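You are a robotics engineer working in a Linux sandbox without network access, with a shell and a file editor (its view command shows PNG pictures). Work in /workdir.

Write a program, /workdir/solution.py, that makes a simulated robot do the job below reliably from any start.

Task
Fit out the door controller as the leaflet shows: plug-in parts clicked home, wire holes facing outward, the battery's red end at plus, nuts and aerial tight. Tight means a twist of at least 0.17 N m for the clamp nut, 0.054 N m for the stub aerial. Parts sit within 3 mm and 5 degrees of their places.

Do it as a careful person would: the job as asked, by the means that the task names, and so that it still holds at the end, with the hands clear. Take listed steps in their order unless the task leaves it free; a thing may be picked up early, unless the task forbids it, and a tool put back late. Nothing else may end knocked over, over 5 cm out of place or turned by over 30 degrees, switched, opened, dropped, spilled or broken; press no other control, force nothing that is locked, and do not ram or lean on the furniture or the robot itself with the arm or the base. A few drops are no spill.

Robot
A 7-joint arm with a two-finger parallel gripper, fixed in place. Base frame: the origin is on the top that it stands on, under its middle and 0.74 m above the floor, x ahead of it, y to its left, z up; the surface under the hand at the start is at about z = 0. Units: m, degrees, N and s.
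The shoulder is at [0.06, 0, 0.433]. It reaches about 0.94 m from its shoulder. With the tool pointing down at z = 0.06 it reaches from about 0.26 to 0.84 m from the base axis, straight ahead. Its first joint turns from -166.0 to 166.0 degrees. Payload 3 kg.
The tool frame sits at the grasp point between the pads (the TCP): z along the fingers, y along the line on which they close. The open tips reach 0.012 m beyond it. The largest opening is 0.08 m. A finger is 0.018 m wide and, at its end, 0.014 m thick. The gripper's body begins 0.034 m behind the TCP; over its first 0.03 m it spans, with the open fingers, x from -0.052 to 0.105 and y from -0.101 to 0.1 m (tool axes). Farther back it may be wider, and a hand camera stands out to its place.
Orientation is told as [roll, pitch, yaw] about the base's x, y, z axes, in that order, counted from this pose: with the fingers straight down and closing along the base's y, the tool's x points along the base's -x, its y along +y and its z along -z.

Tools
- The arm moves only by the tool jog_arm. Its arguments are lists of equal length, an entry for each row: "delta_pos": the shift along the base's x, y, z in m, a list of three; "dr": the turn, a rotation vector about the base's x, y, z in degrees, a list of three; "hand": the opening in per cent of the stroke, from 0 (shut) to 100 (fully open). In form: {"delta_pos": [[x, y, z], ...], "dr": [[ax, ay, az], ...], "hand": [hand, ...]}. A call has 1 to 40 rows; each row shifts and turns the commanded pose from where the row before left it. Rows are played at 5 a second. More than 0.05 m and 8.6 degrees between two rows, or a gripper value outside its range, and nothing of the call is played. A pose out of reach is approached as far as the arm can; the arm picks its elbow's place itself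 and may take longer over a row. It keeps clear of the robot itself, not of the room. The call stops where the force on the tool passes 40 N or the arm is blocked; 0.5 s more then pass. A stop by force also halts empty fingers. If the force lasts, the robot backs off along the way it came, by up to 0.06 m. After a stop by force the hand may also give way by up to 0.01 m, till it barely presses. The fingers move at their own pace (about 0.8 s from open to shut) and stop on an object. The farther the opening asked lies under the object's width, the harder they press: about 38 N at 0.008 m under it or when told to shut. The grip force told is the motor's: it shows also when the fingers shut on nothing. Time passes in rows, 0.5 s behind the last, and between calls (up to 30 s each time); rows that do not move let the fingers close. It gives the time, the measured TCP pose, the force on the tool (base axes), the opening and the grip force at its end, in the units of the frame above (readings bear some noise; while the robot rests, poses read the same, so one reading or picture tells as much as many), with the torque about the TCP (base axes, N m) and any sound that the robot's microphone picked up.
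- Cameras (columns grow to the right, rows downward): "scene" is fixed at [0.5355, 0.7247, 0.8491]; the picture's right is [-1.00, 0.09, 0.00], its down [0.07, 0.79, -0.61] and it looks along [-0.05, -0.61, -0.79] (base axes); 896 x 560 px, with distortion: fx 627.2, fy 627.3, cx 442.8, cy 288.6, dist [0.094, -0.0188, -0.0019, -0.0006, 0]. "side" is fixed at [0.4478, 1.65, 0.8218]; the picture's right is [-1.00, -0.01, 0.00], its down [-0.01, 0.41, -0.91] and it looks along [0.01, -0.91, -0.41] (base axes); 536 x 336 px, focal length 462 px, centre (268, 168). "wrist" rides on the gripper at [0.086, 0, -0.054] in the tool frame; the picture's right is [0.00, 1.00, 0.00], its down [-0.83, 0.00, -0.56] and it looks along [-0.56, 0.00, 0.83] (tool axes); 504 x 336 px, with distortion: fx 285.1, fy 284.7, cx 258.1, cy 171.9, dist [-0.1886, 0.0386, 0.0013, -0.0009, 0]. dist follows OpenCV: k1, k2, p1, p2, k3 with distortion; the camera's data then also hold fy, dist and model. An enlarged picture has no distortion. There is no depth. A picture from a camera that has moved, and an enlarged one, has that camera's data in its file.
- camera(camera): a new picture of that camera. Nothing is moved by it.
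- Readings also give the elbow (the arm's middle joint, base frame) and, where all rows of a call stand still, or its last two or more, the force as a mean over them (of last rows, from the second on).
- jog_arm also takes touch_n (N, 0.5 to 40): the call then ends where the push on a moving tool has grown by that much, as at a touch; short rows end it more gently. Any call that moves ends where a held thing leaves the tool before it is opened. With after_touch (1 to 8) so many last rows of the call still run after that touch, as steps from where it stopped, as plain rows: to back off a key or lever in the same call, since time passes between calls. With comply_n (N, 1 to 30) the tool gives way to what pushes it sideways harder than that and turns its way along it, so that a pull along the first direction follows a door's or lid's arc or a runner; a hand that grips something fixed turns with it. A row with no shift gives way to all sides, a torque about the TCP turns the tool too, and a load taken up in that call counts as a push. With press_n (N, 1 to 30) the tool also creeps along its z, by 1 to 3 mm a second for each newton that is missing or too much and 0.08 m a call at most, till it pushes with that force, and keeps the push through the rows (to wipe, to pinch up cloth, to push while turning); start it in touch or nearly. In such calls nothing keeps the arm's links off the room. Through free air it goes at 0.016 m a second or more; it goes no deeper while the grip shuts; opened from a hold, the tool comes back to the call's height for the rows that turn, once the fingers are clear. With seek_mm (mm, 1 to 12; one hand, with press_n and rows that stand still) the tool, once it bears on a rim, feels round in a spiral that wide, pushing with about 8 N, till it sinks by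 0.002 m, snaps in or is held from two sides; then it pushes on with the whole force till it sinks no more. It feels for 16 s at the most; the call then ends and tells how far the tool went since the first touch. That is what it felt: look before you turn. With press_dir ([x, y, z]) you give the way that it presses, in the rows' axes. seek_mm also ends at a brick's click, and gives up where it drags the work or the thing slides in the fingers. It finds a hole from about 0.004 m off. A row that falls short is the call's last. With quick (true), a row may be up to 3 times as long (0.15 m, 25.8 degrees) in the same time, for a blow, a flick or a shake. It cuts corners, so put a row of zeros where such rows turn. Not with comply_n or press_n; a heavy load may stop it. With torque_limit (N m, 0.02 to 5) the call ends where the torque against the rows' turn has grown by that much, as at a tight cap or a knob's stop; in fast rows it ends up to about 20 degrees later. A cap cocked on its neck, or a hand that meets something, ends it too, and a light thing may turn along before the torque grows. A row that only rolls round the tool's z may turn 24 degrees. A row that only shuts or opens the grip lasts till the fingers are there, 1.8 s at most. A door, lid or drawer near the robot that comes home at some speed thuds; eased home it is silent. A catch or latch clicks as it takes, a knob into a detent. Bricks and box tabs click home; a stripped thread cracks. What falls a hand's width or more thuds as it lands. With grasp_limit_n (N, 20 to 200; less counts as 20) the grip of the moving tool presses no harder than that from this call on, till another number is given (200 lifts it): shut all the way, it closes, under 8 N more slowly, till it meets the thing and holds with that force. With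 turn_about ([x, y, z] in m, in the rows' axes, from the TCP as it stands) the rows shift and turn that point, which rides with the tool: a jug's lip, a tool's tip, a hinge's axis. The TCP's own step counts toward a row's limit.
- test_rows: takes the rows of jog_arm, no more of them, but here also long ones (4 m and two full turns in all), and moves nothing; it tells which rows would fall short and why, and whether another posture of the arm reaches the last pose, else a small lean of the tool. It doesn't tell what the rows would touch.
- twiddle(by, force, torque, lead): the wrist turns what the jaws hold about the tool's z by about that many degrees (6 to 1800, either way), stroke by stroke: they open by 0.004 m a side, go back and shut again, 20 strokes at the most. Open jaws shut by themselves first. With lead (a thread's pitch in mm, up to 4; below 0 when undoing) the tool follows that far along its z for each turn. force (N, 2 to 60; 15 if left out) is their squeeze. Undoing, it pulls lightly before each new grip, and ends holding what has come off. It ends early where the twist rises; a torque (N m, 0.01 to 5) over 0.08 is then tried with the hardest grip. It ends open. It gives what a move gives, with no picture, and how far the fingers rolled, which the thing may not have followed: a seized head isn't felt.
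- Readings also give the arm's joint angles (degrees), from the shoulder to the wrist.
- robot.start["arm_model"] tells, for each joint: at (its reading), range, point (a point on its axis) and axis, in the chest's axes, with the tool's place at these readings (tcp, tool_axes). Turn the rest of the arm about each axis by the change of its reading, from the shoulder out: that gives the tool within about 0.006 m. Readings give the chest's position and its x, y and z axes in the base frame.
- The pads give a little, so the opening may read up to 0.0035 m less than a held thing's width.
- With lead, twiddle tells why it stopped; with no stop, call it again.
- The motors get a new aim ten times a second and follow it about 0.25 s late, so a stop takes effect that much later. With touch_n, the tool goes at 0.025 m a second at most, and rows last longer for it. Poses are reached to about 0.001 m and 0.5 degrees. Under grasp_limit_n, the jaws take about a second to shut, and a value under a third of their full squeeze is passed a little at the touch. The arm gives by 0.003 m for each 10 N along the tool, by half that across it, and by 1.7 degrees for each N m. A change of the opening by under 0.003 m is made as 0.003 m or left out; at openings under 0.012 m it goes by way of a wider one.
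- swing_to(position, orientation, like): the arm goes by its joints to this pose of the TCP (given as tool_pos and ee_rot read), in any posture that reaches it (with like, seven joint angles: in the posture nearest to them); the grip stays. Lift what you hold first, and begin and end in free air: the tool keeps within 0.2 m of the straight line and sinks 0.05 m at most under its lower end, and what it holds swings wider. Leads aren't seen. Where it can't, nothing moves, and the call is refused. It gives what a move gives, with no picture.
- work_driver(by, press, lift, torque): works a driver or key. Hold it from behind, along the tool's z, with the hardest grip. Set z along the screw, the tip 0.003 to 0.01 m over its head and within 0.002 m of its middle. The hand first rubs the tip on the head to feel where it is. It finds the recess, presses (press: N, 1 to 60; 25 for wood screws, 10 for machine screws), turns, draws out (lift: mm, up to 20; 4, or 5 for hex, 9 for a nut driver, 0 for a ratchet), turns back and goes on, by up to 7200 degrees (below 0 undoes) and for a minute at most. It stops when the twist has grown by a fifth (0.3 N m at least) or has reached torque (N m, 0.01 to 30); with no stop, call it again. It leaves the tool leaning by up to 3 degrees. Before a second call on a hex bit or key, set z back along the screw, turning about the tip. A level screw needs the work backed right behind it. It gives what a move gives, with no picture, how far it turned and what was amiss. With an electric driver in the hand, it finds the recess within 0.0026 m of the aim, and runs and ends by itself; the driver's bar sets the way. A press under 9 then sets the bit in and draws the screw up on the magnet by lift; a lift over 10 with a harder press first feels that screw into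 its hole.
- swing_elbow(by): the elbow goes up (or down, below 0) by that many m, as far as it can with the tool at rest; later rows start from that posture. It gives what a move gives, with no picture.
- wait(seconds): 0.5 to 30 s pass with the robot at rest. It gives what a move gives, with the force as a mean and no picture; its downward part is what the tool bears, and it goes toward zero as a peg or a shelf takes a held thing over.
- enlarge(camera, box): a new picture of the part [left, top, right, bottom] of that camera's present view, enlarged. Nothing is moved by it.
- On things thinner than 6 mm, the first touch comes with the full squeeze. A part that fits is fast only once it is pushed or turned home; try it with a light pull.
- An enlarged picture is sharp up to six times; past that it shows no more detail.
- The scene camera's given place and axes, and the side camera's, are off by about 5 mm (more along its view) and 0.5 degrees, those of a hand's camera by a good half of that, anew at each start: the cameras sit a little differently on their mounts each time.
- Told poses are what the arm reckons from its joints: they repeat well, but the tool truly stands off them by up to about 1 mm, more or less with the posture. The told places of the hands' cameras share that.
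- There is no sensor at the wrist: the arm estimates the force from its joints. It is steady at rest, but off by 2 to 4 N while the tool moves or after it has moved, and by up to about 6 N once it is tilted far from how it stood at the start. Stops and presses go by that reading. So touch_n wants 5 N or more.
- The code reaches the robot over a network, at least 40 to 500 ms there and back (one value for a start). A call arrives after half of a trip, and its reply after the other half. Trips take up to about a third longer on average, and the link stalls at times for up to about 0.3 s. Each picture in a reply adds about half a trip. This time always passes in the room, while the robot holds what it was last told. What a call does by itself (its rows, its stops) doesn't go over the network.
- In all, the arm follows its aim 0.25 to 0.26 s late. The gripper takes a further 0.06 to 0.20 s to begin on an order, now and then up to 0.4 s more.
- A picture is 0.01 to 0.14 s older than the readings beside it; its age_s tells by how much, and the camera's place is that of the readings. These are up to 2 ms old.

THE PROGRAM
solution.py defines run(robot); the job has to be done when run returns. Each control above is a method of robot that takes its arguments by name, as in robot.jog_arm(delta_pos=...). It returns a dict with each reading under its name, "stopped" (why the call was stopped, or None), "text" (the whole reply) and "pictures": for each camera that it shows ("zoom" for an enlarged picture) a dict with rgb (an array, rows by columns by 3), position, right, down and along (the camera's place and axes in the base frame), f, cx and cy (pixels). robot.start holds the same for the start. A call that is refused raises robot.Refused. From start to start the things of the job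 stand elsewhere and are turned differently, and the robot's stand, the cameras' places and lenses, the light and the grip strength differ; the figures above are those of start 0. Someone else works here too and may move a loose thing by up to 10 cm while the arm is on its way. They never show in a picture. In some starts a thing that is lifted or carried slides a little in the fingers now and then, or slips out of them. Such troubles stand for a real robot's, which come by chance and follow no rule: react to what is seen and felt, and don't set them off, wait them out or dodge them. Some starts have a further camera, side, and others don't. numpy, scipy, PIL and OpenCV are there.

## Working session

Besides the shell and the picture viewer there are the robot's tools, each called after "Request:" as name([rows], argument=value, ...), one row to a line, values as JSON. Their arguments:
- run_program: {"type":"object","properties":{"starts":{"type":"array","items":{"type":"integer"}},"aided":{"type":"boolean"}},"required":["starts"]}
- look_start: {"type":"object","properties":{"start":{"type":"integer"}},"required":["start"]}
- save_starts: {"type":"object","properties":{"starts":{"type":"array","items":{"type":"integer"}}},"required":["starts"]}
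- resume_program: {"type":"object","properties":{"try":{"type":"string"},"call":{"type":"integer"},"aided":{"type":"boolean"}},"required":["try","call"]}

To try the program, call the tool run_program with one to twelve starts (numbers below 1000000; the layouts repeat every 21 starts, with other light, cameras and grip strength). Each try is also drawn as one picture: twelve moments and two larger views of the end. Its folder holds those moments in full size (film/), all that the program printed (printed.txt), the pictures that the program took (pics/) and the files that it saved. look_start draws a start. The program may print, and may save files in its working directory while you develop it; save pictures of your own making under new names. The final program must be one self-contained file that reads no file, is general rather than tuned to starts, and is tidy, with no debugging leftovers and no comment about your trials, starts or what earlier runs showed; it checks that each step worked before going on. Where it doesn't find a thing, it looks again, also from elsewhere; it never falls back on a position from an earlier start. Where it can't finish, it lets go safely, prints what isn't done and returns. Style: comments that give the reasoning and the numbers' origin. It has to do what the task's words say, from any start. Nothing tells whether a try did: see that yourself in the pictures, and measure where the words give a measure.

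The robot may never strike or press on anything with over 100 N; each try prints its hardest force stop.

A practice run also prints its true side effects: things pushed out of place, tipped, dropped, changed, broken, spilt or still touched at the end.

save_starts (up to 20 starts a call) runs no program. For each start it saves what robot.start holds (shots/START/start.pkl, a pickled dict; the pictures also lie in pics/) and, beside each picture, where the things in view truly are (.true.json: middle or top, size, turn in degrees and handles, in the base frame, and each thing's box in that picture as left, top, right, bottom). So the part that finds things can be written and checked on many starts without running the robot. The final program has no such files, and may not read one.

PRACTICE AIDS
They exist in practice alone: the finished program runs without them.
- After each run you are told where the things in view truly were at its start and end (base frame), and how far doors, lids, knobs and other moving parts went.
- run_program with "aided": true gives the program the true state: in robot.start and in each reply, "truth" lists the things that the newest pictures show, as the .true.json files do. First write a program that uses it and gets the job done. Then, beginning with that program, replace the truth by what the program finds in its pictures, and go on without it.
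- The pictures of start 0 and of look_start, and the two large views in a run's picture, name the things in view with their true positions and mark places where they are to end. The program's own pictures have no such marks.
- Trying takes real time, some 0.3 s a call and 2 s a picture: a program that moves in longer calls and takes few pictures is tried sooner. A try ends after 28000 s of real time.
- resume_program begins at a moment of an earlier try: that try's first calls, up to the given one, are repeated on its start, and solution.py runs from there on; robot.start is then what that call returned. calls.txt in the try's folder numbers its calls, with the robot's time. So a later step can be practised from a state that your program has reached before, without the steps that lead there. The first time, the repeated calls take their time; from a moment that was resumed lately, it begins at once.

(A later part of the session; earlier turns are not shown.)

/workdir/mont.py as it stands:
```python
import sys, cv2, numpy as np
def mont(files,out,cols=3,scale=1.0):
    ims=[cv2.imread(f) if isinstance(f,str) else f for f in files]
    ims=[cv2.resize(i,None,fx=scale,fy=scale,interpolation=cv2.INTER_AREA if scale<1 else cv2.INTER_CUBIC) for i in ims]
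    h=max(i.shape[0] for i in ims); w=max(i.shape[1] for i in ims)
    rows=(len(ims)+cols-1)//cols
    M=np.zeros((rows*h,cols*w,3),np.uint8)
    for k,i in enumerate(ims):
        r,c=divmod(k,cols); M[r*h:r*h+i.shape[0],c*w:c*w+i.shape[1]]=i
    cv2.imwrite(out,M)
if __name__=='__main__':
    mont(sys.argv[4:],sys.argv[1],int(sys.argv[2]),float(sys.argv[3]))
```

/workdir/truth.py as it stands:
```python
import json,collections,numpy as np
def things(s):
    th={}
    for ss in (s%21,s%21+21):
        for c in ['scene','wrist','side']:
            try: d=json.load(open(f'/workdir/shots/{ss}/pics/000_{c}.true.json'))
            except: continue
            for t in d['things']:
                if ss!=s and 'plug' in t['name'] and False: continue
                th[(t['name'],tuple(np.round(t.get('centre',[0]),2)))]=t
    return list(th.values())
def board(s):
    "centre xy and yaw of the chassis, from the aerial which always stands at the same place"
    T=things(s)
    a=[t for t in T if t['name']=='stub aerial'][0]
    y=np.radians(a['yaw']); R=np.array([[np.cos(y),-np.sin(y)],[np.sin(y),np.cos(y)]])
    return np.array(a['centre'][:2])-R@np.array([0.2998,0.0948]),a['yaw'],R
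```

```bash
cd /workdir; cat src/h_parts.py
```

```text
# ---------------------------------------------------------------- telling how a part lies

TURNS = 8  # directions that an edge in a picture is sorted into


def shades(rgb):
    """Brightness, redness and greenness as logarithms, so that shade changes the first alone."""
    r, g, b = np.moveaxis(np.log(np.asarray(rgb, np.float32) + 0.04), -1, 0)
    return np.stack([(r + g + b) / 3, (r - b) / 2, (2 * g - r - b) / 3], -1)


def misfit(shade, paint):
    """Half the squared number of standard deviations by which pixels differ from a paint."""
    mean = shades(COLOURS[paint])
    d = shade - mean
    spread = 0.03 + 0.22 * np.hypot(mean[1], mean[2]) + 0.02 * np.maximum(-shade[..., 0], 0)
    light = np.maximum(d[..., 0] - 0.2, 0) + np.maximum(-0.65 - d[..., 0], 0)
    return 0.5 * ((d[..., 1] ** 2 + d[..., 2] ** 2) / spread ** 2 + (light / 0.15) ** 2) + np.log(spread / 0.03)


def backdrop(view, white, things, margin):
    """A picture's shades, and how badly each pixel fits the mat and the known things that lie within `margin` pixels of it."""
    shade = shades(cv2.GaussianBlur(view.rgb.astype(np.float32), (0, 0), 1.0) / white)
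    masks = {}
    for shape, T in things:
        centres = apply(T, shape.centres)
        reach = shape.radii * view.f / np.maximum((centres - view.eye) @ view.T[:3, 2] - shape.radii, 1e-3)
        for k in np.flatnonzero((np.abs(view.project(centres) - view.size / 2) < view.size / 2 + 2 * reach[:, None]).all(1)):
            piece = shape.pieces[k]
            mask = masks.setdefault(piece.paint, np.zeros(shade.shape[:2], np.uint8))
            cv2.fillConvexPoly(mask, outline(view, apply(T, piece.corners)), 1, shift=4)
    # Whatever fits nothing that is known, such as cloth or print, counts as three standard deviations off.
    ground = np.minimum(misfit(shade, 'mat'), 5)
    for paint, mask in masks.items():
        near = cv2.dilate(mask, np.ones((2 * int(margin) + 1,) * 2, np.uint8)) > 0
        ground[near] = np.minimum(ground[near], misfit(shade[near], paint))
    return shade, ground


def likeness(shade, ground, paint):
    """From -1 to 1, how much better a paint explains each pixel than what is known to be there."""
    return np.clip((ground - misfit(shade, paint)) / 3, -1, 1).astype(np.float32)


class Sheet:
    """One picture as layers that tell how well an edge of some direction, or some paint, fits each pixel."""

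    def __init__(self, view, white, things, shape, point):
        self.view, self.shape, self.scale = view, shape, view.scale(point) * MM
        shade, ground = backdrop(view, white, things, 1.5 * self.scale)
        self.paints = np.unique(shape.skin[2])
        self.colours = [likeness(shade, ground, PAINTS[k]) for k in self.paints]
        place, normal, weight = view.edges
        direction = np.arctan2(normal[:, 1], normal[:, 0]) / np.pi * TURNS
        self.distances = []
        for k in range(TURNS):
            u, v = place[(np.abs((direction - k + TURNS / 2) % TURNS - TURNS / 2) < 0.85) & (weight > 0.3)].round().astype(int).T
            empty = np.ones(view.rgb.shape[:2], np.uint8)
            empty[v, u] = 0
            self.distances.append(cv2.distanceTransform(empty, cv2.DIST_L2, 3) / self.scale)

    def blur(self, sigma):
        """Makes the layers forgive about sigma mm."""
        edges = [np.exp(-0.5 * (d / max(sigma, 1 / self.scale)) ** 2) - 0.3 for d in self.distances]
        colours = [cv2.GaussianBlur(c, (0, 0), max(0.5 * sigma * self.scale, 0.5)) for c in self.colours]
        self.layers = np.array(edges + colours, np.float32).ravel()

    def probes(self, T, blockers=()):
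        """Points on the shape in sight, the layer that each has to match, and its weight (mm of edge, or mm2 / 3 of face)."""
        shape, view = self.shape, self.view
        i = shape.visible(T, view, blockers)
        span = (view.project(apply(T, shape.points[i] + shape.strokes[i] / 2))
                - view.project(apply(T, shape.points[i] - shape.strokes[i] / 2)))
        direction = np.round(np.arctan2(span[:, 0], -span[:, 1]) / np.pi * TURNS).astype(int) % TURNS
        # Edges that lie side by side, as those of a bevel do, share one line in the picture.
        length = np.linalg.norm(span, axis=1) / self.scale
        key = np.c_[view.project(apply(T, shape.points[i])) / self.scale, 9 * direction]
        a, b = cKDTree(key).query_pairs(3.0, output_type='ndarray').T
        kin = np.exp(-0.5 * ((key[a] - key[b]) ** 2).sum(1) / 1.2 ** 2)
        crowd = length + np.bincount(np.r_[a, b], np.r_[kin * length[b], kin * length[a]], len(i))
        length = length / np.maximum(crowd / 3, 1)
        points, normals, paints, area = shape.skin
        facing = (normals * unit(apply(inv(T), view.eye) - points)).sum(1)
        j = shape.unhidden(points, np.flatnonzero(facing > 0.05), T, view, blockers)
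        return (np.vstack([shape.points[i], points[j]]), np.r_[direction, TURNS + np.searchsorted(self.paints, paints[j])],
                np.r_[length, facing[j] * area / MM ** 2 / 3].astype(np.float32))

    def score(self, probes, T, shifts=np.zeros((1, 3))):
        """The match at each of the poses T, each of them moved by each of the shifts."""
        points, layer, weight = probes
        middle = apply(T[0], self.shape.middle)
        width, height = self.view.size
        moves = (self.view.project(middle + shifts) - self.view.project(middle)).round().astype(int) @ [1, width]
        cells = (self.view.project(place(T, points)) + 0.5).astype(int) @ [1, width] + layer * width * height
        return self.layers.take(cells[:, None] + moves[:, None], mode='clip') @ weight

    def shares(self, probes, T):
        """The share of the shape's edges in sight that the picture shows, and the mean likeness of its faces."""
        points, layer, weight = probes
        sums = [self.score((points, layer, weight * part / max((weight * part).sum(), 1e-6)), T[None])[0, 0] for part in (layer < TURNS, layer >= TURNS)]
        return np.add(sums, [0.3, 0])


def upright(up):
    """A rotation that brings the direction `up` to the top."""
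    return turn(unit(np.cross(up, Z)) if abs(up[2]) < 1 - 1e-12 else X, np.degrees(np.arccos(np.clip(up[2], -1, 1))))


def turned_apart(kind, A, B):
    """The angle between two attitudes of a part, not counting turns that leave it as it was."""
    cosines = [(np.trace(A[:3, :3].T @ B[:3, :3] @ S[:3, :3]) - 1) / 2 for S in kind.same]
    return np.degrees(np.arccos(np.clip(max(cosines), -1, 1)))


@functools.cache
def attitudes(kind):
    """The different ways in which a part can lie on level ground, 15 degrees apart."""
    found = []
    for up, yaw in itertools.product(kind.rests, range(0, 360, 15)):
        R = turn(Z, yaw) @ upright(up)
        if all(turned_apart(kind, R, other) > 5 for other in found):
            found.append(R)
    return found


def grounded(shape, T, z):
    """The poses T raised or lowered until the shape's lowest corner is at the height z."""
    return shifted(T, Z * (z - (shape.corners @ T[..., 2, :3, None])[..., 0].min(-1) - T[..., 2, 3])[..., None])


def righted(kind, T):
    """The pose turned about the part's middle until the side that is most nearly up is quite so."""
    up = T[:3, :3].T @ Z
    if kind.same is ALL_ROUND and abs(up[2]) < 0.7:
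        side = unit(up * [1, 1, 0])
    else:
        side = np.sign(up) * (np.abs(up) == np.abs(up).max())
    R = upright(T[:3, :3] @ side) @ T[:3, :3]
    return pose(apply(T, kind.shape.middle) - R @ kind.shape.middle, R)


def best_distinct(kind, scored, count, angle):
    """The best few of (score, pose) that are different from each other."""
    kept = []
    for score, T in sorted(scored, key=lambda s: -s[0]):
        middle = apply(T, kind.shape.middle)
        if len(kept) < count and all(turned_apart(kind, T, U) > angle or np.linalg.norm(apply(U, kind.shape.middle) - middle) > angle * 0.3 * MM
                                     for _, U in kept):
            kept.append((score, T))
    return kept


def interpret(kind, views, white, things, seeds, shifts):
    """Tries the poses `seeds`, each moved by each of the shifts, on the views.

    Gives the best pose, its score, its lead over the best other pose, and its shares of edges and paint found.
    """
    shape, rng = kind.shape, np.random.default_rng(0)
    sheets = [Sheet(view, white, things, shape, apply(seeds[0], shape.middle)) for view in views]
    scored = []
    for sheet in sheets:
        sheet.blur(2.0)
    for T in seeds:
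        scores = sum(sheet.score([p[::2] for p in sheet.probes(T)], T[None], shifts)[0] for sheet in sheets)
        scored.append((scores.max(), shifted(T, shifts[scores.argmax()])))
    # The best of them are shaken about, which also finds a part that leans on something.
    for sigma, count, angle in ((1.5, 10, 20), (1.0, 7, 12), (0.7, 5, 8)):
        for sheet in sheets:
            sheet.blur(sigma)
        seeds, scored = best_distinct(kind, scored, count, angle), []
        for _, T in seeds:
            probes = [sheet.probes(T) for sheet in sheets]
            for size in (5, 3, 2):
                turns = Rotation.from_rotvec(rng.normal(size=(60, 3)) * np.radians(size * sigma)).as_matrix()
                tries = np.tile(T, (61, 1, 1))
                tries[1:, :3, :3] = turns @ T[:3, :3]
                tries[1:, :3, 3] = apply(T, shape.middle) - tries[1:, :3, :3] @ shape.middle + rng.normal(size=(60, 3)) * size * sigma * 0.15 * MM
                scores = sum(sheet.score(p, tries)[:, 0] for sheet, p in zip(sheets, probes))
                T = tries[scores.argmax()]
            scored.append((scores.max(), T))
    for sheet in sheets:
        sheet.blur(0.4)
    seeds, scored = best_distinct(kind, scored, 4, 8), []
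    for _, T in seeds:
        T = refine(shape, T, views, (1, 0.8, 0.6, 0.5, 0.4, 0.3, 0.3, 0.25, 0.25), blockers=things)[0]
        scored.append((sum(sheet.score(sheet.probes(T, things), T[None])[0, 0] for sheet in sheets), T))
    (score, T), *others = best_distinct(kind, scored, 2, 25)
    # Most parts lie flat on the table or the board, which is believed if it explains the views nearly as well.
    flat = righted(kind, T)
    foot = apply(flat, shape.corners)[:, 2].min()
    ground = BOARD_TOP * MM * (foot > BOARD_TOP * MM / 2)
    if apart(flat, T)[1] < 9 and abs(foot - ground) < 0.003:
        flat = grounded(shape, flat, ground)
        tight = np.diag(np.r_[3 * MM, 3 * MM, 0.01 * MM, np.radians([0.02, 0.02, 5])] ** -2.0)
        flat = refine(shape, flat, views, (0.8, 0.6, 0.4, 0.3, 0.25), (flat, tight), things)[0]
        if sum(sheet.score(sheet.probes(flat, things), flat[None])[0, 0] for sheet in sheets) > score - 22 * len(views):
            T = flat
    lead = score - others[0][0] if others else np.inf
    return T, score, lead, np.mean([sheet.shares(sheet.probes(T, things), T) for sheet in sheets], 0)


def lying_near(kind, point, levels, reach=0.015):
    """Seeds and shifts for a part that lies within `reach` of a point, on one of the levels."""
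    shape = kind.shape
    seeds = [pose(np.r_[(point - R @ shape.middle)[:2], -(shape.corners @ R[2]).min()], R) for R in attitudes(kind)]
    span = np.linspace(-1, 1, 11) * reach * max(1, shape.radius / 0.03)
    return seeds, np.array(list(itertools.product(span, span, levels)))


def whiteness(views, board):
    """The kit board's colour as the camera shows it."""
    spots = apply(board, np.array([(x, y, BOARD_TOP) for x in range(-380, 390, 10) for y in range(-105, 150, 10) if abs(x) > 160 or y > 100]) * MM)
    colours = []
    for view in views:
        u, v = view.project(spots[view.shows(spots)]).round().astype(int).T
        colours.append(view.rgb[v, u][uncovered(view)[v, u] > 0])
    return np.median(np.vstack(colours), 0).astype(np.float32)
```

```bash
cd /workdir; cat src/a_geometry.py src/c_vision.py
```

```text
import collections
import functools
import itertools

import cv2
import numpy as np
from scipy import ndimage
from scipy.sparse.csgraph import dijkstra
from scipy.spatial import ConvexHull, cKDTree
from scipy.spatial.transform import Rotation

MM = 0.001
X, Y, Z = np.eye(3)


# ---------------------------------------------------------------- poses (4 x 4, metres)

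def turn(axis, degrees):
    return Rotation.from_rotvec(np.radians(degrees) * np.asarray(axis, float)).as_matrix()


def pose(p=(0, 0, 0), R=None):
    T = np.eye(4)
    T[:3, 3] = p
    if R is not None:
        T[:3, :3] = R
    return T


def inv(T):
    return pose(-T[:3, :3].T @ T[:3, 3], T[:3, :3].T)


def apply(T, points):
    return np.asarray(points) @ T[:3, :3].T + T[:3, 3]


def place(T, points):
    """The same points under each of an array of poses."""
    return points @ np.swapaxes(T[..., :3, :3], -1, -2) + T[..., None, :3, 3]


def shifted(T, d):
    T = T.copy()
    T[..., :3, 3] += d
    return T


def nudged(T, step):
    """T shifted by step[:3] and turned about its own origin by the rotation vector step[3:]."""
    return pose(T[:3, 3] + step[:3], Rotation.from_rotvec(step[3:]).as_matrix() @ T[:3, :3])


def difference(A, B):
    """The step that nudges B into A."""
    return np.r_[A[:3, 3] - B[:3, 3], Rotation.from_matrix(A[:3, :3] @ B[:3, :3].T).as_rotvec()]


def apart(A, B):
    """Distance (m) and angle (degrees) between two poses."""
    d = difference(A, B)
    return np.linalg.norm(d[:3]), np.degrees(np.linalg.norm(d[3:]))


def unit(v):
    return v / np.maximum(np.linalg.norm(v, axis=-1, keepdims=True), 1e-12)


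# ---------------------------------------------------------------- shapes made of convex pieces

# Each paint's red, green and blue as the camera shows them from above, relative to the kit board's.
COLOURS = {'board': (1, 1, 1), 'mat': (0.53, 0.71, 0.63), 'pcb': (0.3, 0.55, 0.36), 'dark': (0.42, 0.43, 0.47),
           'black': (0.29, 0.29, 0.3), 'steel': (0.82, 0.85, 0.88), 'tin': (1.08, 1.1, 1.17), 'white': (1.2, 1.2, 1.23),
           'grey': (0.76, 0.78, 0.84), 'red': (0.97, 0.33, 0.35), 'purple': (0.57, 0.4, 0.8), 'blue': (0.37, 0.56, 1.05),
           'navy': (0.28, 0.36, 0.65), 'green': (0.42, 0.88, 0.54), 'orange': (1.19, 0.63, 0.34), 'yellow': (1.2, 1.0, 0.3),
           'brass': (0.93, 0.73, 0.25)}
PAINTS = list(COLOURS)
CORNERS = np.array(list(itertools.product((-1.0, 1.0), repeat=3)))


class Piece:
    """A convex solid of one paint, given by its corners in mm."""

    def __init__(self, corners, paint):
        self.paint = paint
        hull = ConvexHull(corners)
        _, first, face = np.unique(hull.equations.round(5) + 0.0, axis=0, return_index=True, return_inverse=True)
        face = face.ravel()
        self.corners = np.asarray(corners)[hull.vertices] * MM
        self.planes = hull.equations[first] * [1, 1, 1, MM]
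        self.low, self.high = self.corners.min(0), self.corners.max(0)
        pairs = [(i, k, j) for i, near in enumerate(hull.neighbors) for k, j in enumerate(near) if face[i] < face[j]]
        self.edges = np.array([hull.points[np.delete(hull.simplices[i], k)] for i, k, _ in pairs]) * MM
        self.sides = np.array([self.planes[[face[i], face[j]], :3] for i, _, j in pairs])
        self.triangles, self.normals = hull.points[hull.simplices] * MM, hull.equations[:, :3]

    def depth(self, points):
        """How far points lie inside (negative outside)."""
        return -(points @ self.planes[:, :3].T + self.planes[:, 3]).max(-1)

    def rim(self, spacing):
        """Points along all edges and across all faces, at most `spacing` apart."""
        points = [self.corners]
        for a, b, c in self.triangles:
            n = int(np.ceil(2 * max(np.linalg.norm([b - a, c - a, c - b], axis=1)) / spacing))
            u, v = np.triu_indices(n + 1)
            points.append(a + np.outer(u / n, b - a) + np.outer(1 - v / n, c - a))
        points = np.vstack(points)
        _, first = np.unique(np.round(points / (0.9 * spacing)), axis=0, return_index=True)
        return np.unique(np.vstack([self.corners, points[first]]), axis=0)


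def box(x, y, size_x, size_y, z0, z1, paint, bevel=0.0):
    half = np.array([size_x, size_y, z1 - z0]) / 2
    corners = [CORNERS * (half - bevel * (1 - axis)) for axis in np.eye(3)] if bevel else [CORNERS * half]
    return Piece(np.vstack(corners) + [x, y, (z0 + z1) / 2], paint)


def lathe(x, y, profile, paint, sides=20):
    """A round piece from (radius, height) pairs."""
    a = np.arange(sides) * 2 * np.pi / sides
    rings = [np.c_[x + r * np.cos(a), y + r * np.sin(a), np.full(sides, z)] for r, z in profile]
    return Piece(np.vstack(rings), paint)


class Shape:
    """Pieces with their edges cut into short strokes that a picture's edges can be matched to."""

    def __init__(self, pieces, stroke=2.0 * MM):
        self.pieces = pieces
        self.corners = np.vstack([p.corners for p in pieces])
        self.low, self.high = self.corners.min(0), self.corners.max(0)
        self.middle, self.size = (self.low + self.high) / 2, self.high - self.low
        self.radius = np.linalg.norm(self.corners - self.middle, axis=1).max()
        self.centres = np.array([(p.low + p.high) / 2 for p in pieces])
        self.radii = np.array([np.linalg.norm(p.high - p.low) / 2 for p in pieces])
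        edges = np.vstack([p.edges for p in pieces])
        length = np.linalg.norm(edges[:, 1] - edges[:, 0], axis=1)
        count = np.where(length < 0.5 * MM, 0, np.ceil(length / stroke)).astype(int)
        edge = np.repeat(np.arange(len(edges)), count)
        share = (np.concatenate([np.arange(n) for n in count]) + 0.5) / count[edge]
        span = edges[edge, 1] - edges[edge, 0]
        self.points = edges[edge, 0] + share[:, None] * span
        self.strokes = span / count[edge, None]
        self.sides = np.vstack([p.sides for p in pieces])[edge]
        # Between the facets of a round piece there is no edge to see, except on its outline.
        self.sharp = (self.sides[:, 0] * self.sides[:, 1]).sum(1) < 0.85

    def skin(self):
        """About 500 evenly spread points of the outer surface: places, normals, paints and the area of each."""
        rng = np.random.default_rng(0)
        triangles, normals = np.vstack([p.triangles for p in self.pieces]), np.vstack([p.normals for p in self.pieces])
        owner = np.concatenate([np.full(len(p.normals), k) for k, p in enumerate(self.pieces)])
        area = np.linalg.norm(np.cross(triangles[:, 1] - triangles[:, 0], triangles[:, 2] - triangles[:, 0]), axis=1) / 2
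        i = np.searchsorted(np.cumsum(area), (np.arange(700) + 0.5) / 700 * area.sum())
        points = np.einsum('nk,nkc->nc', rng.dirichlet([1, 1, 1], len(i)), triangles[i])
        outer = np.all([p.depth(points + 0.02 * MM * normals[i]) < 0 for p in self.pieces], 0)
        paints = np.array([PAINTS.index(p.paint) for p in self.pieces])[owner[i]]
        return points[outer], normals[i][outer], paints[outer], area.sum() / 700

    def hides(self, points, eye):
        """Which points have one of the pieces between them and the eye."""
        out = np.zeros(len(points), bool)
        ray = unit(eye - points)
        # Only rays that pass through the ball round a piece need the exact test.
        along = self.centres @ ray.T - (points * ray).sum(1)
        squared = (self.centres ** 2).sum(1)[:, None] - 2 * self.centres @ points.T + (points ** 2).sum(1)
        close = squared - np.maximum(along, 0) ** 2 < self.radii[:, None] ** 2
        for k in np.flatnonzero(close.any(1)):
            i, planes = np.flatnonzero(close[k] & ~out), self.pieces[k].planes
            rate = ray[i] @ planes[:, :3].T + 1e-12
            t = -(points[i] @ planes[:, :3].T + planes[:, 3] + 0.03 * MM) / rate
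            out[i] = np.where(rate < 0, t, 0).max(1).clip(0) < np.where(rate > 0, t, 9).min(1)
        return out

    def unhidden(self, points, i, T, view, blockers):
        """Those of the indices i whose points, on this shape at T, the view shows."""
        i = i[view.shows(apply(T, points[i]))]
        for shape, U in ((self, T), *blockers, *view.blockers):
            i = i[~shape.hides(apply(inv(U) @ T, points[i]), apply(inv(U), view.eye))]
        return i

    def visible(self, T, view, blockers=()):
        """Indices of the strokes in sight."""
        facing = np.einsum('nkc,nc->nk', self.sides, unit(apply(inv(T), view.eye) - self.points)) > 0.02
        return self.unhidden(self.points, np.flatnonzero((facing[:, 0] != facing[:, 1]) | (facing[:, 0] & self.sharp)), T, view, blockers)


def pocket(x, y, inner_x, inner_y, wall, z0, z1, lead, paint):
    """Four walls round a hollow, their inner top edges cut back by `lead` to guide a part in."""
    section = [(0, z0), (wall, z0), (wall, z1), (lead, z1), (0, z1 - lead)]
    walls = []
    for s in (-1, 1):
        walls.append([(x + e * (inner_x / 2 + wall), y + s * (inner_y / 2 + d), z) for e in (-1, 1) for d, z in section])
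        walls.append([(x + s * (inner_x / 2 + d), y + e * inner_y / 2, z) for e in (-1, 1) for d, z in section])
    return [Piece(np.array(w, float), paint) for w in walls]


# ---------------------------------------------------------------- pictures and fitting shapes to them

class View:
    """An undistorted picture and the camera's pose (x right, y down, z along)."""

    def __init__(self, rgb, f, centre, T):
        self.rgb, self.f, self.centre, self.T = rgb, f, np.asarray(centre, float), T
        self.size = np.array(rgb.shape[1::-1])
        self.told, self.blockers, self._edges = T, [], None

    @property
    def eye(self):
        return self.T[:3, 3]

    def project(self, points):
        c = (np.asarray(points) - self.eye) @ self.T[:3, :3]
        return c[..., :2] / np.maximum(c[..., 2:], 1e-3) * self.f + self.centre

    def shows(self, points, border=2):
        uv = self.project(points)
        return ((uv >= border) & (uv <= self.size - 1 - border)).all(-1)

    def scale(self, point):
        """Pixels per metre at a point."""
        return self.f / max((point - self.eye) @ self.T[:3, 2], 0.02)

    def rays(self, uv):
        xy = (np.asarray(uv, float) - self.centre) / self.f
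        return np.concatenate([xy, np.ones_like(xy[..., :1])], -1) @ self.T[:3, :3].T

    def on_level(self, uv, z):
        ray = self.rays(uv)
        return self.eye + ray * (z - self.eye[2]) / ray[..., 2:]

    @property
    def edges(self):
        """Edge points to a fraction of a pixel: place, unit normal and a weight from 0 to 1."""
        if self._edges is None:
            smooth = cv2.GaussianBlur(self.rgb.astype(np.float32), (0, 0), 1.0)
            gx, gy = cv2.Sobel(smooth, -1, 1, 0, scale=0.125), cv2.Sobel(smooth, -1, 0, 1, scale=0.125)
            xx, yy, xy = (gx * gx).mean(2), (gy * gy).mean(2), (gx * gy).mean(2)
            strength = np.sqrt((xx + yy + np.hypot(xx - yy, 2 * xy)) / 2)
            # Grain sets the floor; soft shadows on bright ground stay under the part that grows with brightness.
            floor = 2.0 * np.percentile(strength[::3, ::3], 35) + 0.35 + 0.006 * smooth.mean(2)
            v, u = np.nonzero(strength[2:-2, 2:-2] > floor[2:-2, 2:-2])
            v, u = v + 2, u + 2
            angle = 0.5 * np.arctan2(2 * xy[v, u], xx[v, u] - yy[v, u])
            n = np.c_[np.cos(angle), np.sin(angle)]
            here = strength[v, u]
            ahead, behind, far_ahead, far_behind = (
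                ndimage.map_coordinates(strength, [v + s * n[:, 1], u + s * n[:, 0]], order=1) for s in (1, -1, 3, -3))
            # A shadow's slope is wide, an edge's narrow; and sharpening leaves faint echoes beside a strong edge.
            rise = here - np.minimum(far_ahead, far_behind)
            strongest = cv2.dilate(strength, np.ones((7, 7), np.uint8))[v, u]
            peak = (here > ahead) & (here >= behind) & (rise > 0.8 * floor[v, u]) & (here > 0.22 * strongest)
            offset = 0.5 * (ahead - behind) / np.maximum(2 * here - ahead - behind, 1e-6)
            place = np.c_[u, v] + offset[:, None] * n
            weight = 1 - 0.7 * floor[v, u] / np.maximum(rise, 1e-6)
            self._edges = place[peak], n[peak], weight[peak]
        return self._edges


def match(shape, T, view, index, sigma):
    """Shares the picture's edge points out among the strokes `index`, within about sigma (m).

    Gives per stroke the edge length found and its mean offset (both in m), and the
    derivative of that offset by a nudge of T.
    """
    points, strokes = apply(T, shape.points[index]), shape.strokes[index] @ T[:3, :3].T
    uv = view.project(points)
    span = view.project(points + strokes / 2) - view.project(points - strokes / 2)
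    length, along = np.linalg.norm(span, axis=1), unit(span)
    normal = along[:, ::-1] * [-1, 1]
    scale = view.scale(points.mean(0))
    s = max(sigma * scale, 0.6)
    place, n, weight = view.edges
    near = np.flatnonzero(((place > uv.min(0) - 3 * s - 9) & (place < uv.max(0) + 3 * s + 9)).all(1))
    every = int(np.clip(s / 1.5, 1, 5))
    near = near[::every]
    place, n, weight = place[near], n[near], weight[near] * every
    # The direction is searched together with the place, as a doubled angle since an edge has no sense.
    reach = length.max() / 2 + 3 * s

    def key(p, m):
        return np.c_[p, 0.9 * reach * (m[:, 0] ** 2 - m[:, 1] ** 2), 1.8 * reach * m[:, 0] * m[:, 1]]

    _, j = cKDTree(key(uv, normal)).query(key(place, n), k=5, distance_upper_bound=1.2 * reach)
    i, slot = np.nonzero(j < len(uv))
    j = j[i, slot]
    d = place[i] - uv[j]
    across, beyond = (d * normal[j]).sum(1), np.maximum(np.abs((d * along[j]).sum(1)) - length[j] / 2, 0)
    skew = (n[i] * along[j]).sum(1) / (0.12 + 0.1 * min(sigma / MM, 1.5))
    fit = np.exp(-0.5 * ((across / s) ** 2 + (beyond / (0.5 * s)) ** 2 + skew ** 2))
    share = weight[i] * fit / (np.bincount(i, fit, len(place))[i] + 0.2)
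    found = np.bincount(j, share, len(uv))
    offset = np.bincount(j, share * across, len(uv)) / np.maximum(found, 1e-9)
    c = (points - view.eye) @ view.T[:3, :3]
    pull = np.c_[normal, -(normal * c[:, :2]).sum(1) / c[:, 2]] * (view.f / scale / c[:, 2:]) @ view.T[:3, :3].T
    return found / scale, offset / scale, np.c_[pull, np.cross(points - T[:3, 3], pull)], length / scale


def evidence(shape, T, view, index, sigma):
    """The normal equations that one view gives for a nudge of T (sigma in mm)."""
    if len(index) < 4:
        return np.zeros((6, 6)), np.zeros(6)
    found, offset, J, length = match(shape, T, view, index, sigma * MM)
    # Each 4 mm of edge counts as one measurement that is good to sigma.
    weighted = J.T * np.minimum(found, 1.5 * length) / (4 * MM) / (sigma * MM) ** 2
    return weighted @ J, weighted @ offset


def belief(shift, tilt, yaw):
    """The information matrix of a pose known to `shift` mm, `tilt` degrees out of level and `yaw` degrees."""
    return np.diag(np.r_[np.full(3, shift * MM), np.radians([tilt, tilt, yaw])] ** -2.0)


def refine(shape, T, views, sigmas, prior=None, blockers=()):
    """Moves the shape onto the edges in the views, from coarse to fine (sigmas in mm).

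    prior is (pose, information matrix). Gives the pose and the information that the views hold on it.
    """
    info, seen_at, sight = np.zeros((6, 6)), None, None
    lever = np.repeat([1, shape.radius], 3)
    for sigma in sigmas:
        if seen_at is None or np.abs(difference(T, seen_at) * lever).max() > 1.2 * MM:
            sight, seen_at = [shape.visible(T, view, blockers) for view in views], T
        sums = [evidence(shape, T, view, index, sigma) for view, index in zip(views, sight)]
        info, pull = sum(s[0] for s in sums), sum(s[1] for s in sums)
        A = info + np.diag(lever / (4 * sigma * MM)) ** 2
        if prior is not None:
            A, pull = A + prior[1], pull + prior[1] @ difference(prior[0], T)
        T = nudged(T, np.linalg.solve(A, pull))
    return T, info
```

```bash
cd /workdir; head -c 600 runs/011_start0/calls.txt; echo; grep -n -i "refus\|no way" runs/011_start0/calls.txt | head -5; sed -n '248,254p' runs/011_start0/calls.txt | cut -c1-400; grep -E "^(249|250|252|271|274|317|319|340|341|342) " runs/011_start0/texts.txt | cut -c1-330; cat dv.py | head -40; cat fake.py
```

```text
1 1.2 s jog_arm
2 3.0 s swing_to
3 3.2 s enlarge
4 5.1 s swing_to
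5 5.3 s enlarge
6 7.9 s swing_to
7 11.3 s swing_to
8 11.4 s enlarge
9 15.7 s swing_to
10 15.8 s enlarge
11 16.3 s enlarge
12 20.4 s swing_to
13 20.6 s enlarge
14 20.8 s enlarge
15 21.1 s enlarge
16 21.4 s enlarge
17 24.3 s swing_to
18 24.5 s enlarge
19 24.8 s enlarge
20 25.1 s enlarge
21 25.3 s enlarge
22 27.3 s swing_to
23 27.5 s enlarge
24 27.7 s enlarge
25 28.0 s enlarge
26 28.3 s enlarge
27 31.6 s swing_to
28 31.8 s enlarge
29 32.0 s enlarge
30 32.3 s enlarge
31 32.6 s enlarge
32 34.9 s swing_to
33 37.8 s swing_to
34 38.0 s 
248 434.8 s jog_arm
249 434.9 s enlarge
250 436.4 s swing_to
251 437.7 s jog_arm
252 439.0 s jog_arm
253 440.8 s swing_to
254 440.9 s enlarge
250 swing_to {} [0.]  time_s: 436.4 | tool_pos: [0.4817, 0.3465, 0.1353] | ee_rot: [0.0, 50.2, -98.5] | ft_force: [1.7, 1.3, 0.7] | ft_torque: [-0.49, 0.14, 0.05] | opening: 0.0182 | finger_force: 38.4 | joint angles: [12.9, 33.4, 20.8, 127.5, 112.1, 29.7, 19.0] | elbow: [0.2858, 0.0818, 0.655] | chest position: [0.0001, -0.0001
252 jog_arm {} [0. 0. 0.] 34.0 time_s: 437.7 | tool_pos: [0.4818, 0.3465, 0.1349] | ee_rot: [0.0, 50.2, -98.5] | ft_force: [1.6, 1.3, 0.7] | mean force: [1.62, 1.28, 0.69] | ft_torque: [-0.48, 0.15, 0.05] | opening: 0.0271 | finger_force: 0.1 | joint angles: [12.8, 33.4, 20.9, 127.4, 112.1, 29.8, 19.0] | elbow: [0.2859, 0.082, 0
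271 jog_arm {} [ 0.    0.   68.87] 0.0 time_s: 463.2 | tool_pos: [0.4764, 0.3415, 0.0849] | ee_rot: [-0.4, 50.1, -102.6] | ft_force: [0.2, 1.2, 0.4] | ft_torque: [-0.37, 0.12, -0.04] | opening: 0.0182 | finger_force: 38.3 | joint angles: [47.8, 39.1, -13.7, 127.2, 125.4, 46.7, 22.4] | elbow: [0.25, 0.1811, 0.6281] | joints allow
274 jog_arm {} [0. 0. 0.] 34.0 time_s: 465.5 | tool_pos: [0.4765, 0.3416, 0.0847] | ee_rot: [-0.5, 50.1, -102.6] | ft_force: [0.1, 1.1, 0.4] | mean force: [0.1, 1.09, 0.44] | ft_torque: [-0.37, 0.12, -0.03] | opening: 0.0271 | finger_force: 0.0 | joint angles: [47.7, 39.2, -13.7, 127.2, 125.4, 46.7, 22.4] | elbow: [0.2499, 0.181
317 swing_to {} [0.]  time_s: 522.3 | tool_pos: [0.4731, 0.3477, 0.1345] | ee_rot: [0.1, 49.7, -99.6] | ft_force: [1.0, 2.2, 0.5] | ft_torque: [-0.47, -0.03, -0.12] | opening: 0.0178 | finger_force: 38.4 | joint angles: [19.4, 31.7, 15.2, 128.8, 116.0, 31.6, 19.0] | elbow: [0.2731, 0.098, 0.6601] | chest position: [0.0001, -0.00
319 jog_arm {} [0. 0. 0.] 33.5 time_s: 524.0 | tool_pos: [0.4733, 0.3477, 0.1343] | ee_rot: [0.1, 49.8, -99.6] | ft_force: [0.9, 2.1, 0.6] | mean force: [0.98, 2.09, 0.61] | ft_torque: [-0.47, -0.05, -0.13] | opening: 0.0267 | finger_force: 0.2 | joint angles: [19.4, 31.8, 15.2, 128.7, 116.0, 31.7, 19.0] | elbow: [0.274, 0.0979,
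340 swing_to {} [0.]  time_s: 558.5 | tool_pos: [0.466, 0.0581, 0.224] | ee_rot: [0.2, -40.4, 135.1] | ft_force: [0.0, 3.1, 0.8] | ft_torque: [-0.5, 0.08, 0.15] | opening: 0.0178 | finger_force: 38.3 | joint angles: [-22.2, 15.8, 19.9, 133.7, 23.3, 64.6, -153.1] | elbow: [0.2191, -0.035, 0.7158] | chest position: [0.0001, -0.000
341 swing_to {} [0.]  time_s: 560.0 | tool_pos: [0.4658, 0.0583, 0.0941] | ee_rot: [-0.1, -40.6, 135.4] | ft_force: [0.5, 2.3, -0.3] | ft_torque: [-0.34, 0.07, 0.2] | opening: 0.0178 | finger_force: 38.1 | joint angles: [-22.1, 36.0, 19.5, 129.6, 19.1, 49.3, -155.1] | elbow: [0.301, -0.068, 0.6429] | chest position: [0.0001, -0.
342 jog_arm {} [  0.02  -0.1  -38.88] 0.0 time_s: 561.4 | tool_pos: [0.4652, 0.0583, 0.0551] | ee_rot: [0.0, -40.6, 135.4] | ft_force: [0.4, 2.0, 2.2] | ft_torque: [-0.54, -0.02, 0.28] | opening: 0.0178 | finger_force: 38.0 | joint angles: [-21.3, 42.3, 18.5, 126.9, 18.0, 45.8, -155.7] | elbow: [0.3222, -0.074, 0.6139] | joints 
"dev helpers: load the sources, views from logs, overlays"
import glob,pickle,os,time
for _f in sorted(glob.glob('/workdir/src/*.py')): exec(compile(open(_f).read(),_f,'exec'))
from mont import mont
def campose(pic):
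    U,_,V=np.linalg.svd(np.array([pic['right'],pic['down'],pic['along']]).T); return pose(pic['position'],U@V)
def mkview(pic,corr=np.eye(4),off=0.5):
    return View(pic['rgb'],pic['f'],[pic['cx']-off,pic['cy']-off],campose(pic)@corr)
def overlay(view,items,k=2,edges=False,gamma=0.7,crop=None):
    im=(255*(view.rgb/255.)**gamma).astype(np.uint8)[:,:,::-1]
    im=cv2.resize(im,None,fx=k,fy=k,interpolation=cv2.INTER_CUBIC)
    f=lambda p:tuple(np.round(((p+0.5)*k-0.5)*16).astype(int).tolist())
    if edges:
        for p,w in zip(view.edges[0],view.edges[2]): cv2.circle(im,f(p),0,(0,int(255*w),255),-1,shift=4)
    for it in items:
        sh,T=it[:2]; i=sh.visible(T,view,it[2] if len(it)>2 else ())
        a=view.project(apply(T,sh.points[i]-sh.strokes[i]*.3));b=view.project(apply(T,sh.points[i]+sh.strokes[i]*.3))
        for p,q in zip(a,b): cv2.line(im,f(p),f(q),(255,0,255) if len(it)<4 else it[3],1,cv2.LINE_AA,4)
    if crop is not None:
        c=(view.project(crop[0])*k).astype(int); r=int(crop[1]*view.scale(crop[0])*k)
        im=im[max(0,c[1]-r):c[1]+r,max(0,c[0]-r):c[0]+r]
    return im
def explained(shape,T,view,sigma=0.15,blockers=()):
    i=shape.visible(T,view,blockers)
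    if len(i)<4: return 0
    found,off,J,l=match(shape,T,view,i,sigma*MM)
    return (np.minimum(found,1.2*l)*np.exp(-0.5*(off/(sigma*MM))**2)).sum()/MM
def skewm(d): return np.array([[0,-d[2],d[1]],[d[2],0,-d[0]],[-d[1],d[0],0]])
def joint(items,corr,sigmas,zprior=None):
    "items: [shape,T,views(with .T0)] ; returns corr"
    for sg in sigmas:
        n=len(items);A=np.zeros((6+6*n,)*2);b=np.zeros(6+6*n)
        A[:6,:6]+=np.diag(1/np.array([.003]*3+[.006]*3)**2); b[:6]-=A[:6,:6]@difference(corr,np.eye(4))
        for k,it in enumerate(items):
            sh,T,V=it[:3]
            for v in V:
                v.T=v.T0@corr
                I,p=evidence(sh,T,v,sh.visible(T,v),sg)
                R=v.T0[:3,:3];G=np.zeros((6,6+6*n));G[:3,:3]=-R;G[:3,3:6]=skewm(T[:3,3]-v.eye)@R;G[3:,3:6]=-R;G[:,6+6*k:12+6*k]=np.eye(6)
                A+=G.T@I@G;b+=G.T@p
"offline kinematic stand-in for the robot, with a flat-shaded renderer"
from dv import *
from truth import board as tboard, things as tthings
def render(f,c,T,items,size=(504,332),ss=1):
    W,H=size;v=View(np.zeros((H,W,3),np.uint8),f,c,T);uv=np.stack(np.meshgrid(np.arange(W),np.arange(H)),-1);ray=v.rays(uv).astype(np.float32)
    depth=np.where(ray[...,2]<-1e-3,-v.eye[2]/np.minimum(ray[...,2],-1e-3),50).astype(np.float32);img=np.empty((H,W,3),np.float32);img[:]=COLOURS['mat']
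    L=unit(np.array([.3,.2,1.]))
    for sh,U in items:
        for p in sh.pieces:
            P=apply(U,p.corners);z=(P-v.eye)@T[:3,2]
            if z.max()<0.01: continue
            q=v.project(P);a=np.clip(np.floor(q.min(0)),0,size).astype(int);b=np.clip(np.ceil(q.max(0))+1,0,size).astype(int)
            if z.min()<0.01: a,b=(0,0),size
            if b[0]<=a[0] or b[1]<=a[1]: continue
            pl=p.planes@inv(U);r=ray[a[1]:b[1],a[0]:b[0]]@pl[:,:3].T.astype(np.float32)+1e-12;t=-(pl[:,:3]@v.eye+pl[:,3]).astype(np.float32)/r
            ti=np.where(r<0,t,-9);k=ti.argmax(-1);ti=ti.max(-1);to=np.where(r>0,t,99).min(-1);d=depth[a[1]:b[1],a[0]:b[0]];m=(ti<to)&(ti>0)&(ti<d)
            d[m]=ti[m];img[a[1]:b[1],a[0]:b[0]][m]=(0.6+0.42*(pl[:,:3]@L).clip(-.3,1))[k[m],None]*np.array(COLOURS[p.paint])
    return (cv2.GaussianBlur(img,(0,0),.6)*200+np.random.randn(H,W,3)*1.0).clip(0,255).astype(np.uint8)
class Refused(Exception): pass
class Fake:
    Refused=Refused
    def __init__(s,n,parts=(),leaf=None):
        s.start=pickle.load(open(f'shots/{n}/start.pkl','rb'));s.J=Joints(s.start);s.q=np.array(s.start['joint angles']);s.T=s.J.chain(s.q)[0]
        c,yaw,_=tboard(n);s.B=pose([*c,0],turn(Z,yaw));s.parts=[[k,T.copy()] for k,T in parts];s.open=.08;s.t=0;s.held=None;s.calls=0;s.pics=0;s.hits=[]
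        s.fixed=[(BOARD,s.B),(CHASSIS,s.B),(PEDESTAL,pose()),(LEAFLET,s.B@pose([0,.19,0]) if leaf is None else leaf)]
        a=Arm(s);s.mount=a.mount;s.K=a.lens;s.dist=a.distortion
        s.start['truth']=tthings(n)
    def reply(s,dt=0,**k):
        s.t+=dt+.2;s.calls+=1
        if s.held is not None: s.held[0][1]=s.T@s.held[1]
        return dict(dict(stopped=None,text='',time_s=round(s.t,1),tool_pos=s.T[:3,3].tolist(),ee_rot=Rotation.from_matrix(s.T[:3,:3]@DOWN).as_euler('xyz',degrees=True).tolist(),ft_force=[0,0,0],ft_torque=[0,0,0],opening=s.open,finger_force=0,pictures={},**{'joint angles':s.q.tolist()}),**k)
    def ik(s,T,like):
        q=s.J.postures(T[None],1.0)[0];q=q[np.isfinite(q[:,0])]
        return q[((q-like)**2).sum(1).argmin()] if len(q) else None
    def swing_to(s,position,orientation,like):
        T=pose(position,Rotation.from_euler('xyz',orientation,degrees=True).as_matrix()@DOWN);q=s.ik(T,like)
        if q is None: raise Refused('no ik')
        dt=.9+np.abs(q-s.q).max()/41;s.q,s.T=q,T;return s.reply(dt)
    def wait(s,seconds): return s.reply(seconds,**{'mean force':[0,0,0]})
    def test_rows(s,**k): return s.reply()
    def jog_arm(s,delta_pos,dr,hand,**k):
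        assert 1<=len(hand)<=40 and np.linalg.norm(delta_pos,axis=1).max()<=.05 and np.linalg.norm(dr,axis=1).max()<=8.6
        for d,w,h in zip(delta_pos,dr,hand):
            T=nudged(s.T,np.r_[d,np.radians(w)]);q=s.ik(T,s.q)
            if q is None: s.hits.append('short');break
            s.q,s.T=q,T;s.grip(h*.0008)
        return s.reply(.5+.2*len(hand))
    def grip(s,o):
        if s.held is not None:
            if o<=s.open: return
            k,T=s.held[0];T=s.T@s.held[1];b=apply(inv(s.B),T[:3,3])
            if abs(b[0])>140 or abs(b[1])>80:
                up=max([u*g for u in(X,Y,Z) for g in(1,-1)],key=lambda u:u@T[2,:3]);w=np.cross(T[:3,:3]@up,Z);lo=apply(T,k.shape.corners)[:,2].min();m=apply(T,k.shape.middle)
                T[:3,:3]=Rotation.from_rotvec(w).as_matrix()@T[:3,:3];T[:3,3]=m-T[:3,:3]@k.shape.middle;T=grounded(k.shape,T,.008 if lo>.004 else 0)
            s.held[0][1]=T;s.held=None
        if o<s.open:
            for p in s.parts:
                q=apply(inv(s.T)@p[1],p[0].shape.skin[0]);q=q[(np.abs(q[:,0])<.009)&(np.abs(q[:,2]-.003)<.009)&(np.abs(q[:,1])<s.open/2+.001)]
                if len(q)>3 and np.ptp(q[:,1])>o:
                    s.open=np.ptp(q[:,1]);s.held=(p,shifted(inv(s.T)@p[1],-Y*(q[:,1].max()+q[:,1].min())/2));return
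        s.open=o
    def twiddle(s,**k):
        s.grip(s.open+.008);return s.reply(20,text='twist')
    def enlarge(s,camera,box):
        assert 0<=box[0]<box[2]<=504 and 0<=box[1]<box[3]<=336,box
        p=cv2.undistortPoints(np.array([[box[0],box[1]],[box[2],box[3]],[box[0],box[3]],[box[2],box[1]]],float)[:,None],s.K,s.dist)[:,0]
        lo,hi=p.min(0),p.max(0);f=min(504/(hi-lo)[0],332/(hi-lo)[1]);c=np.array([252,166])-f*(lo+hi)/2;C=s.T@s.mount;s.pics+=1
        items=s.fixed+[(k.shape,T) for k,T in s.parts]+[(FINGER,s.T@u@pose(Y*s.open/2)) for u in TWO_WAYS]
        return s.reply(pictures={'zoom':dict(rgb=render(f,c-.5,C,items),f=f,cx=c[0],cy=c[1],position=C[:3,3],right=C[:3,0],down=C[:3,1],along=C[:3,2])})
```

```bash
cd /workdir; python3 -c "
from mont import mont
import glob
d='runs/011_start12/'
mont([glob.glob(d+f'd{i:03d}*.jpg')[0] for i in (63,64,207,208,211,212)],'v/m1.png',2)
mont([glob.glob(d+f'd{i:03d}*.jpg')[0] for i in (65,209)],'v/m2.png',1)"
```

```text
(no output)
```

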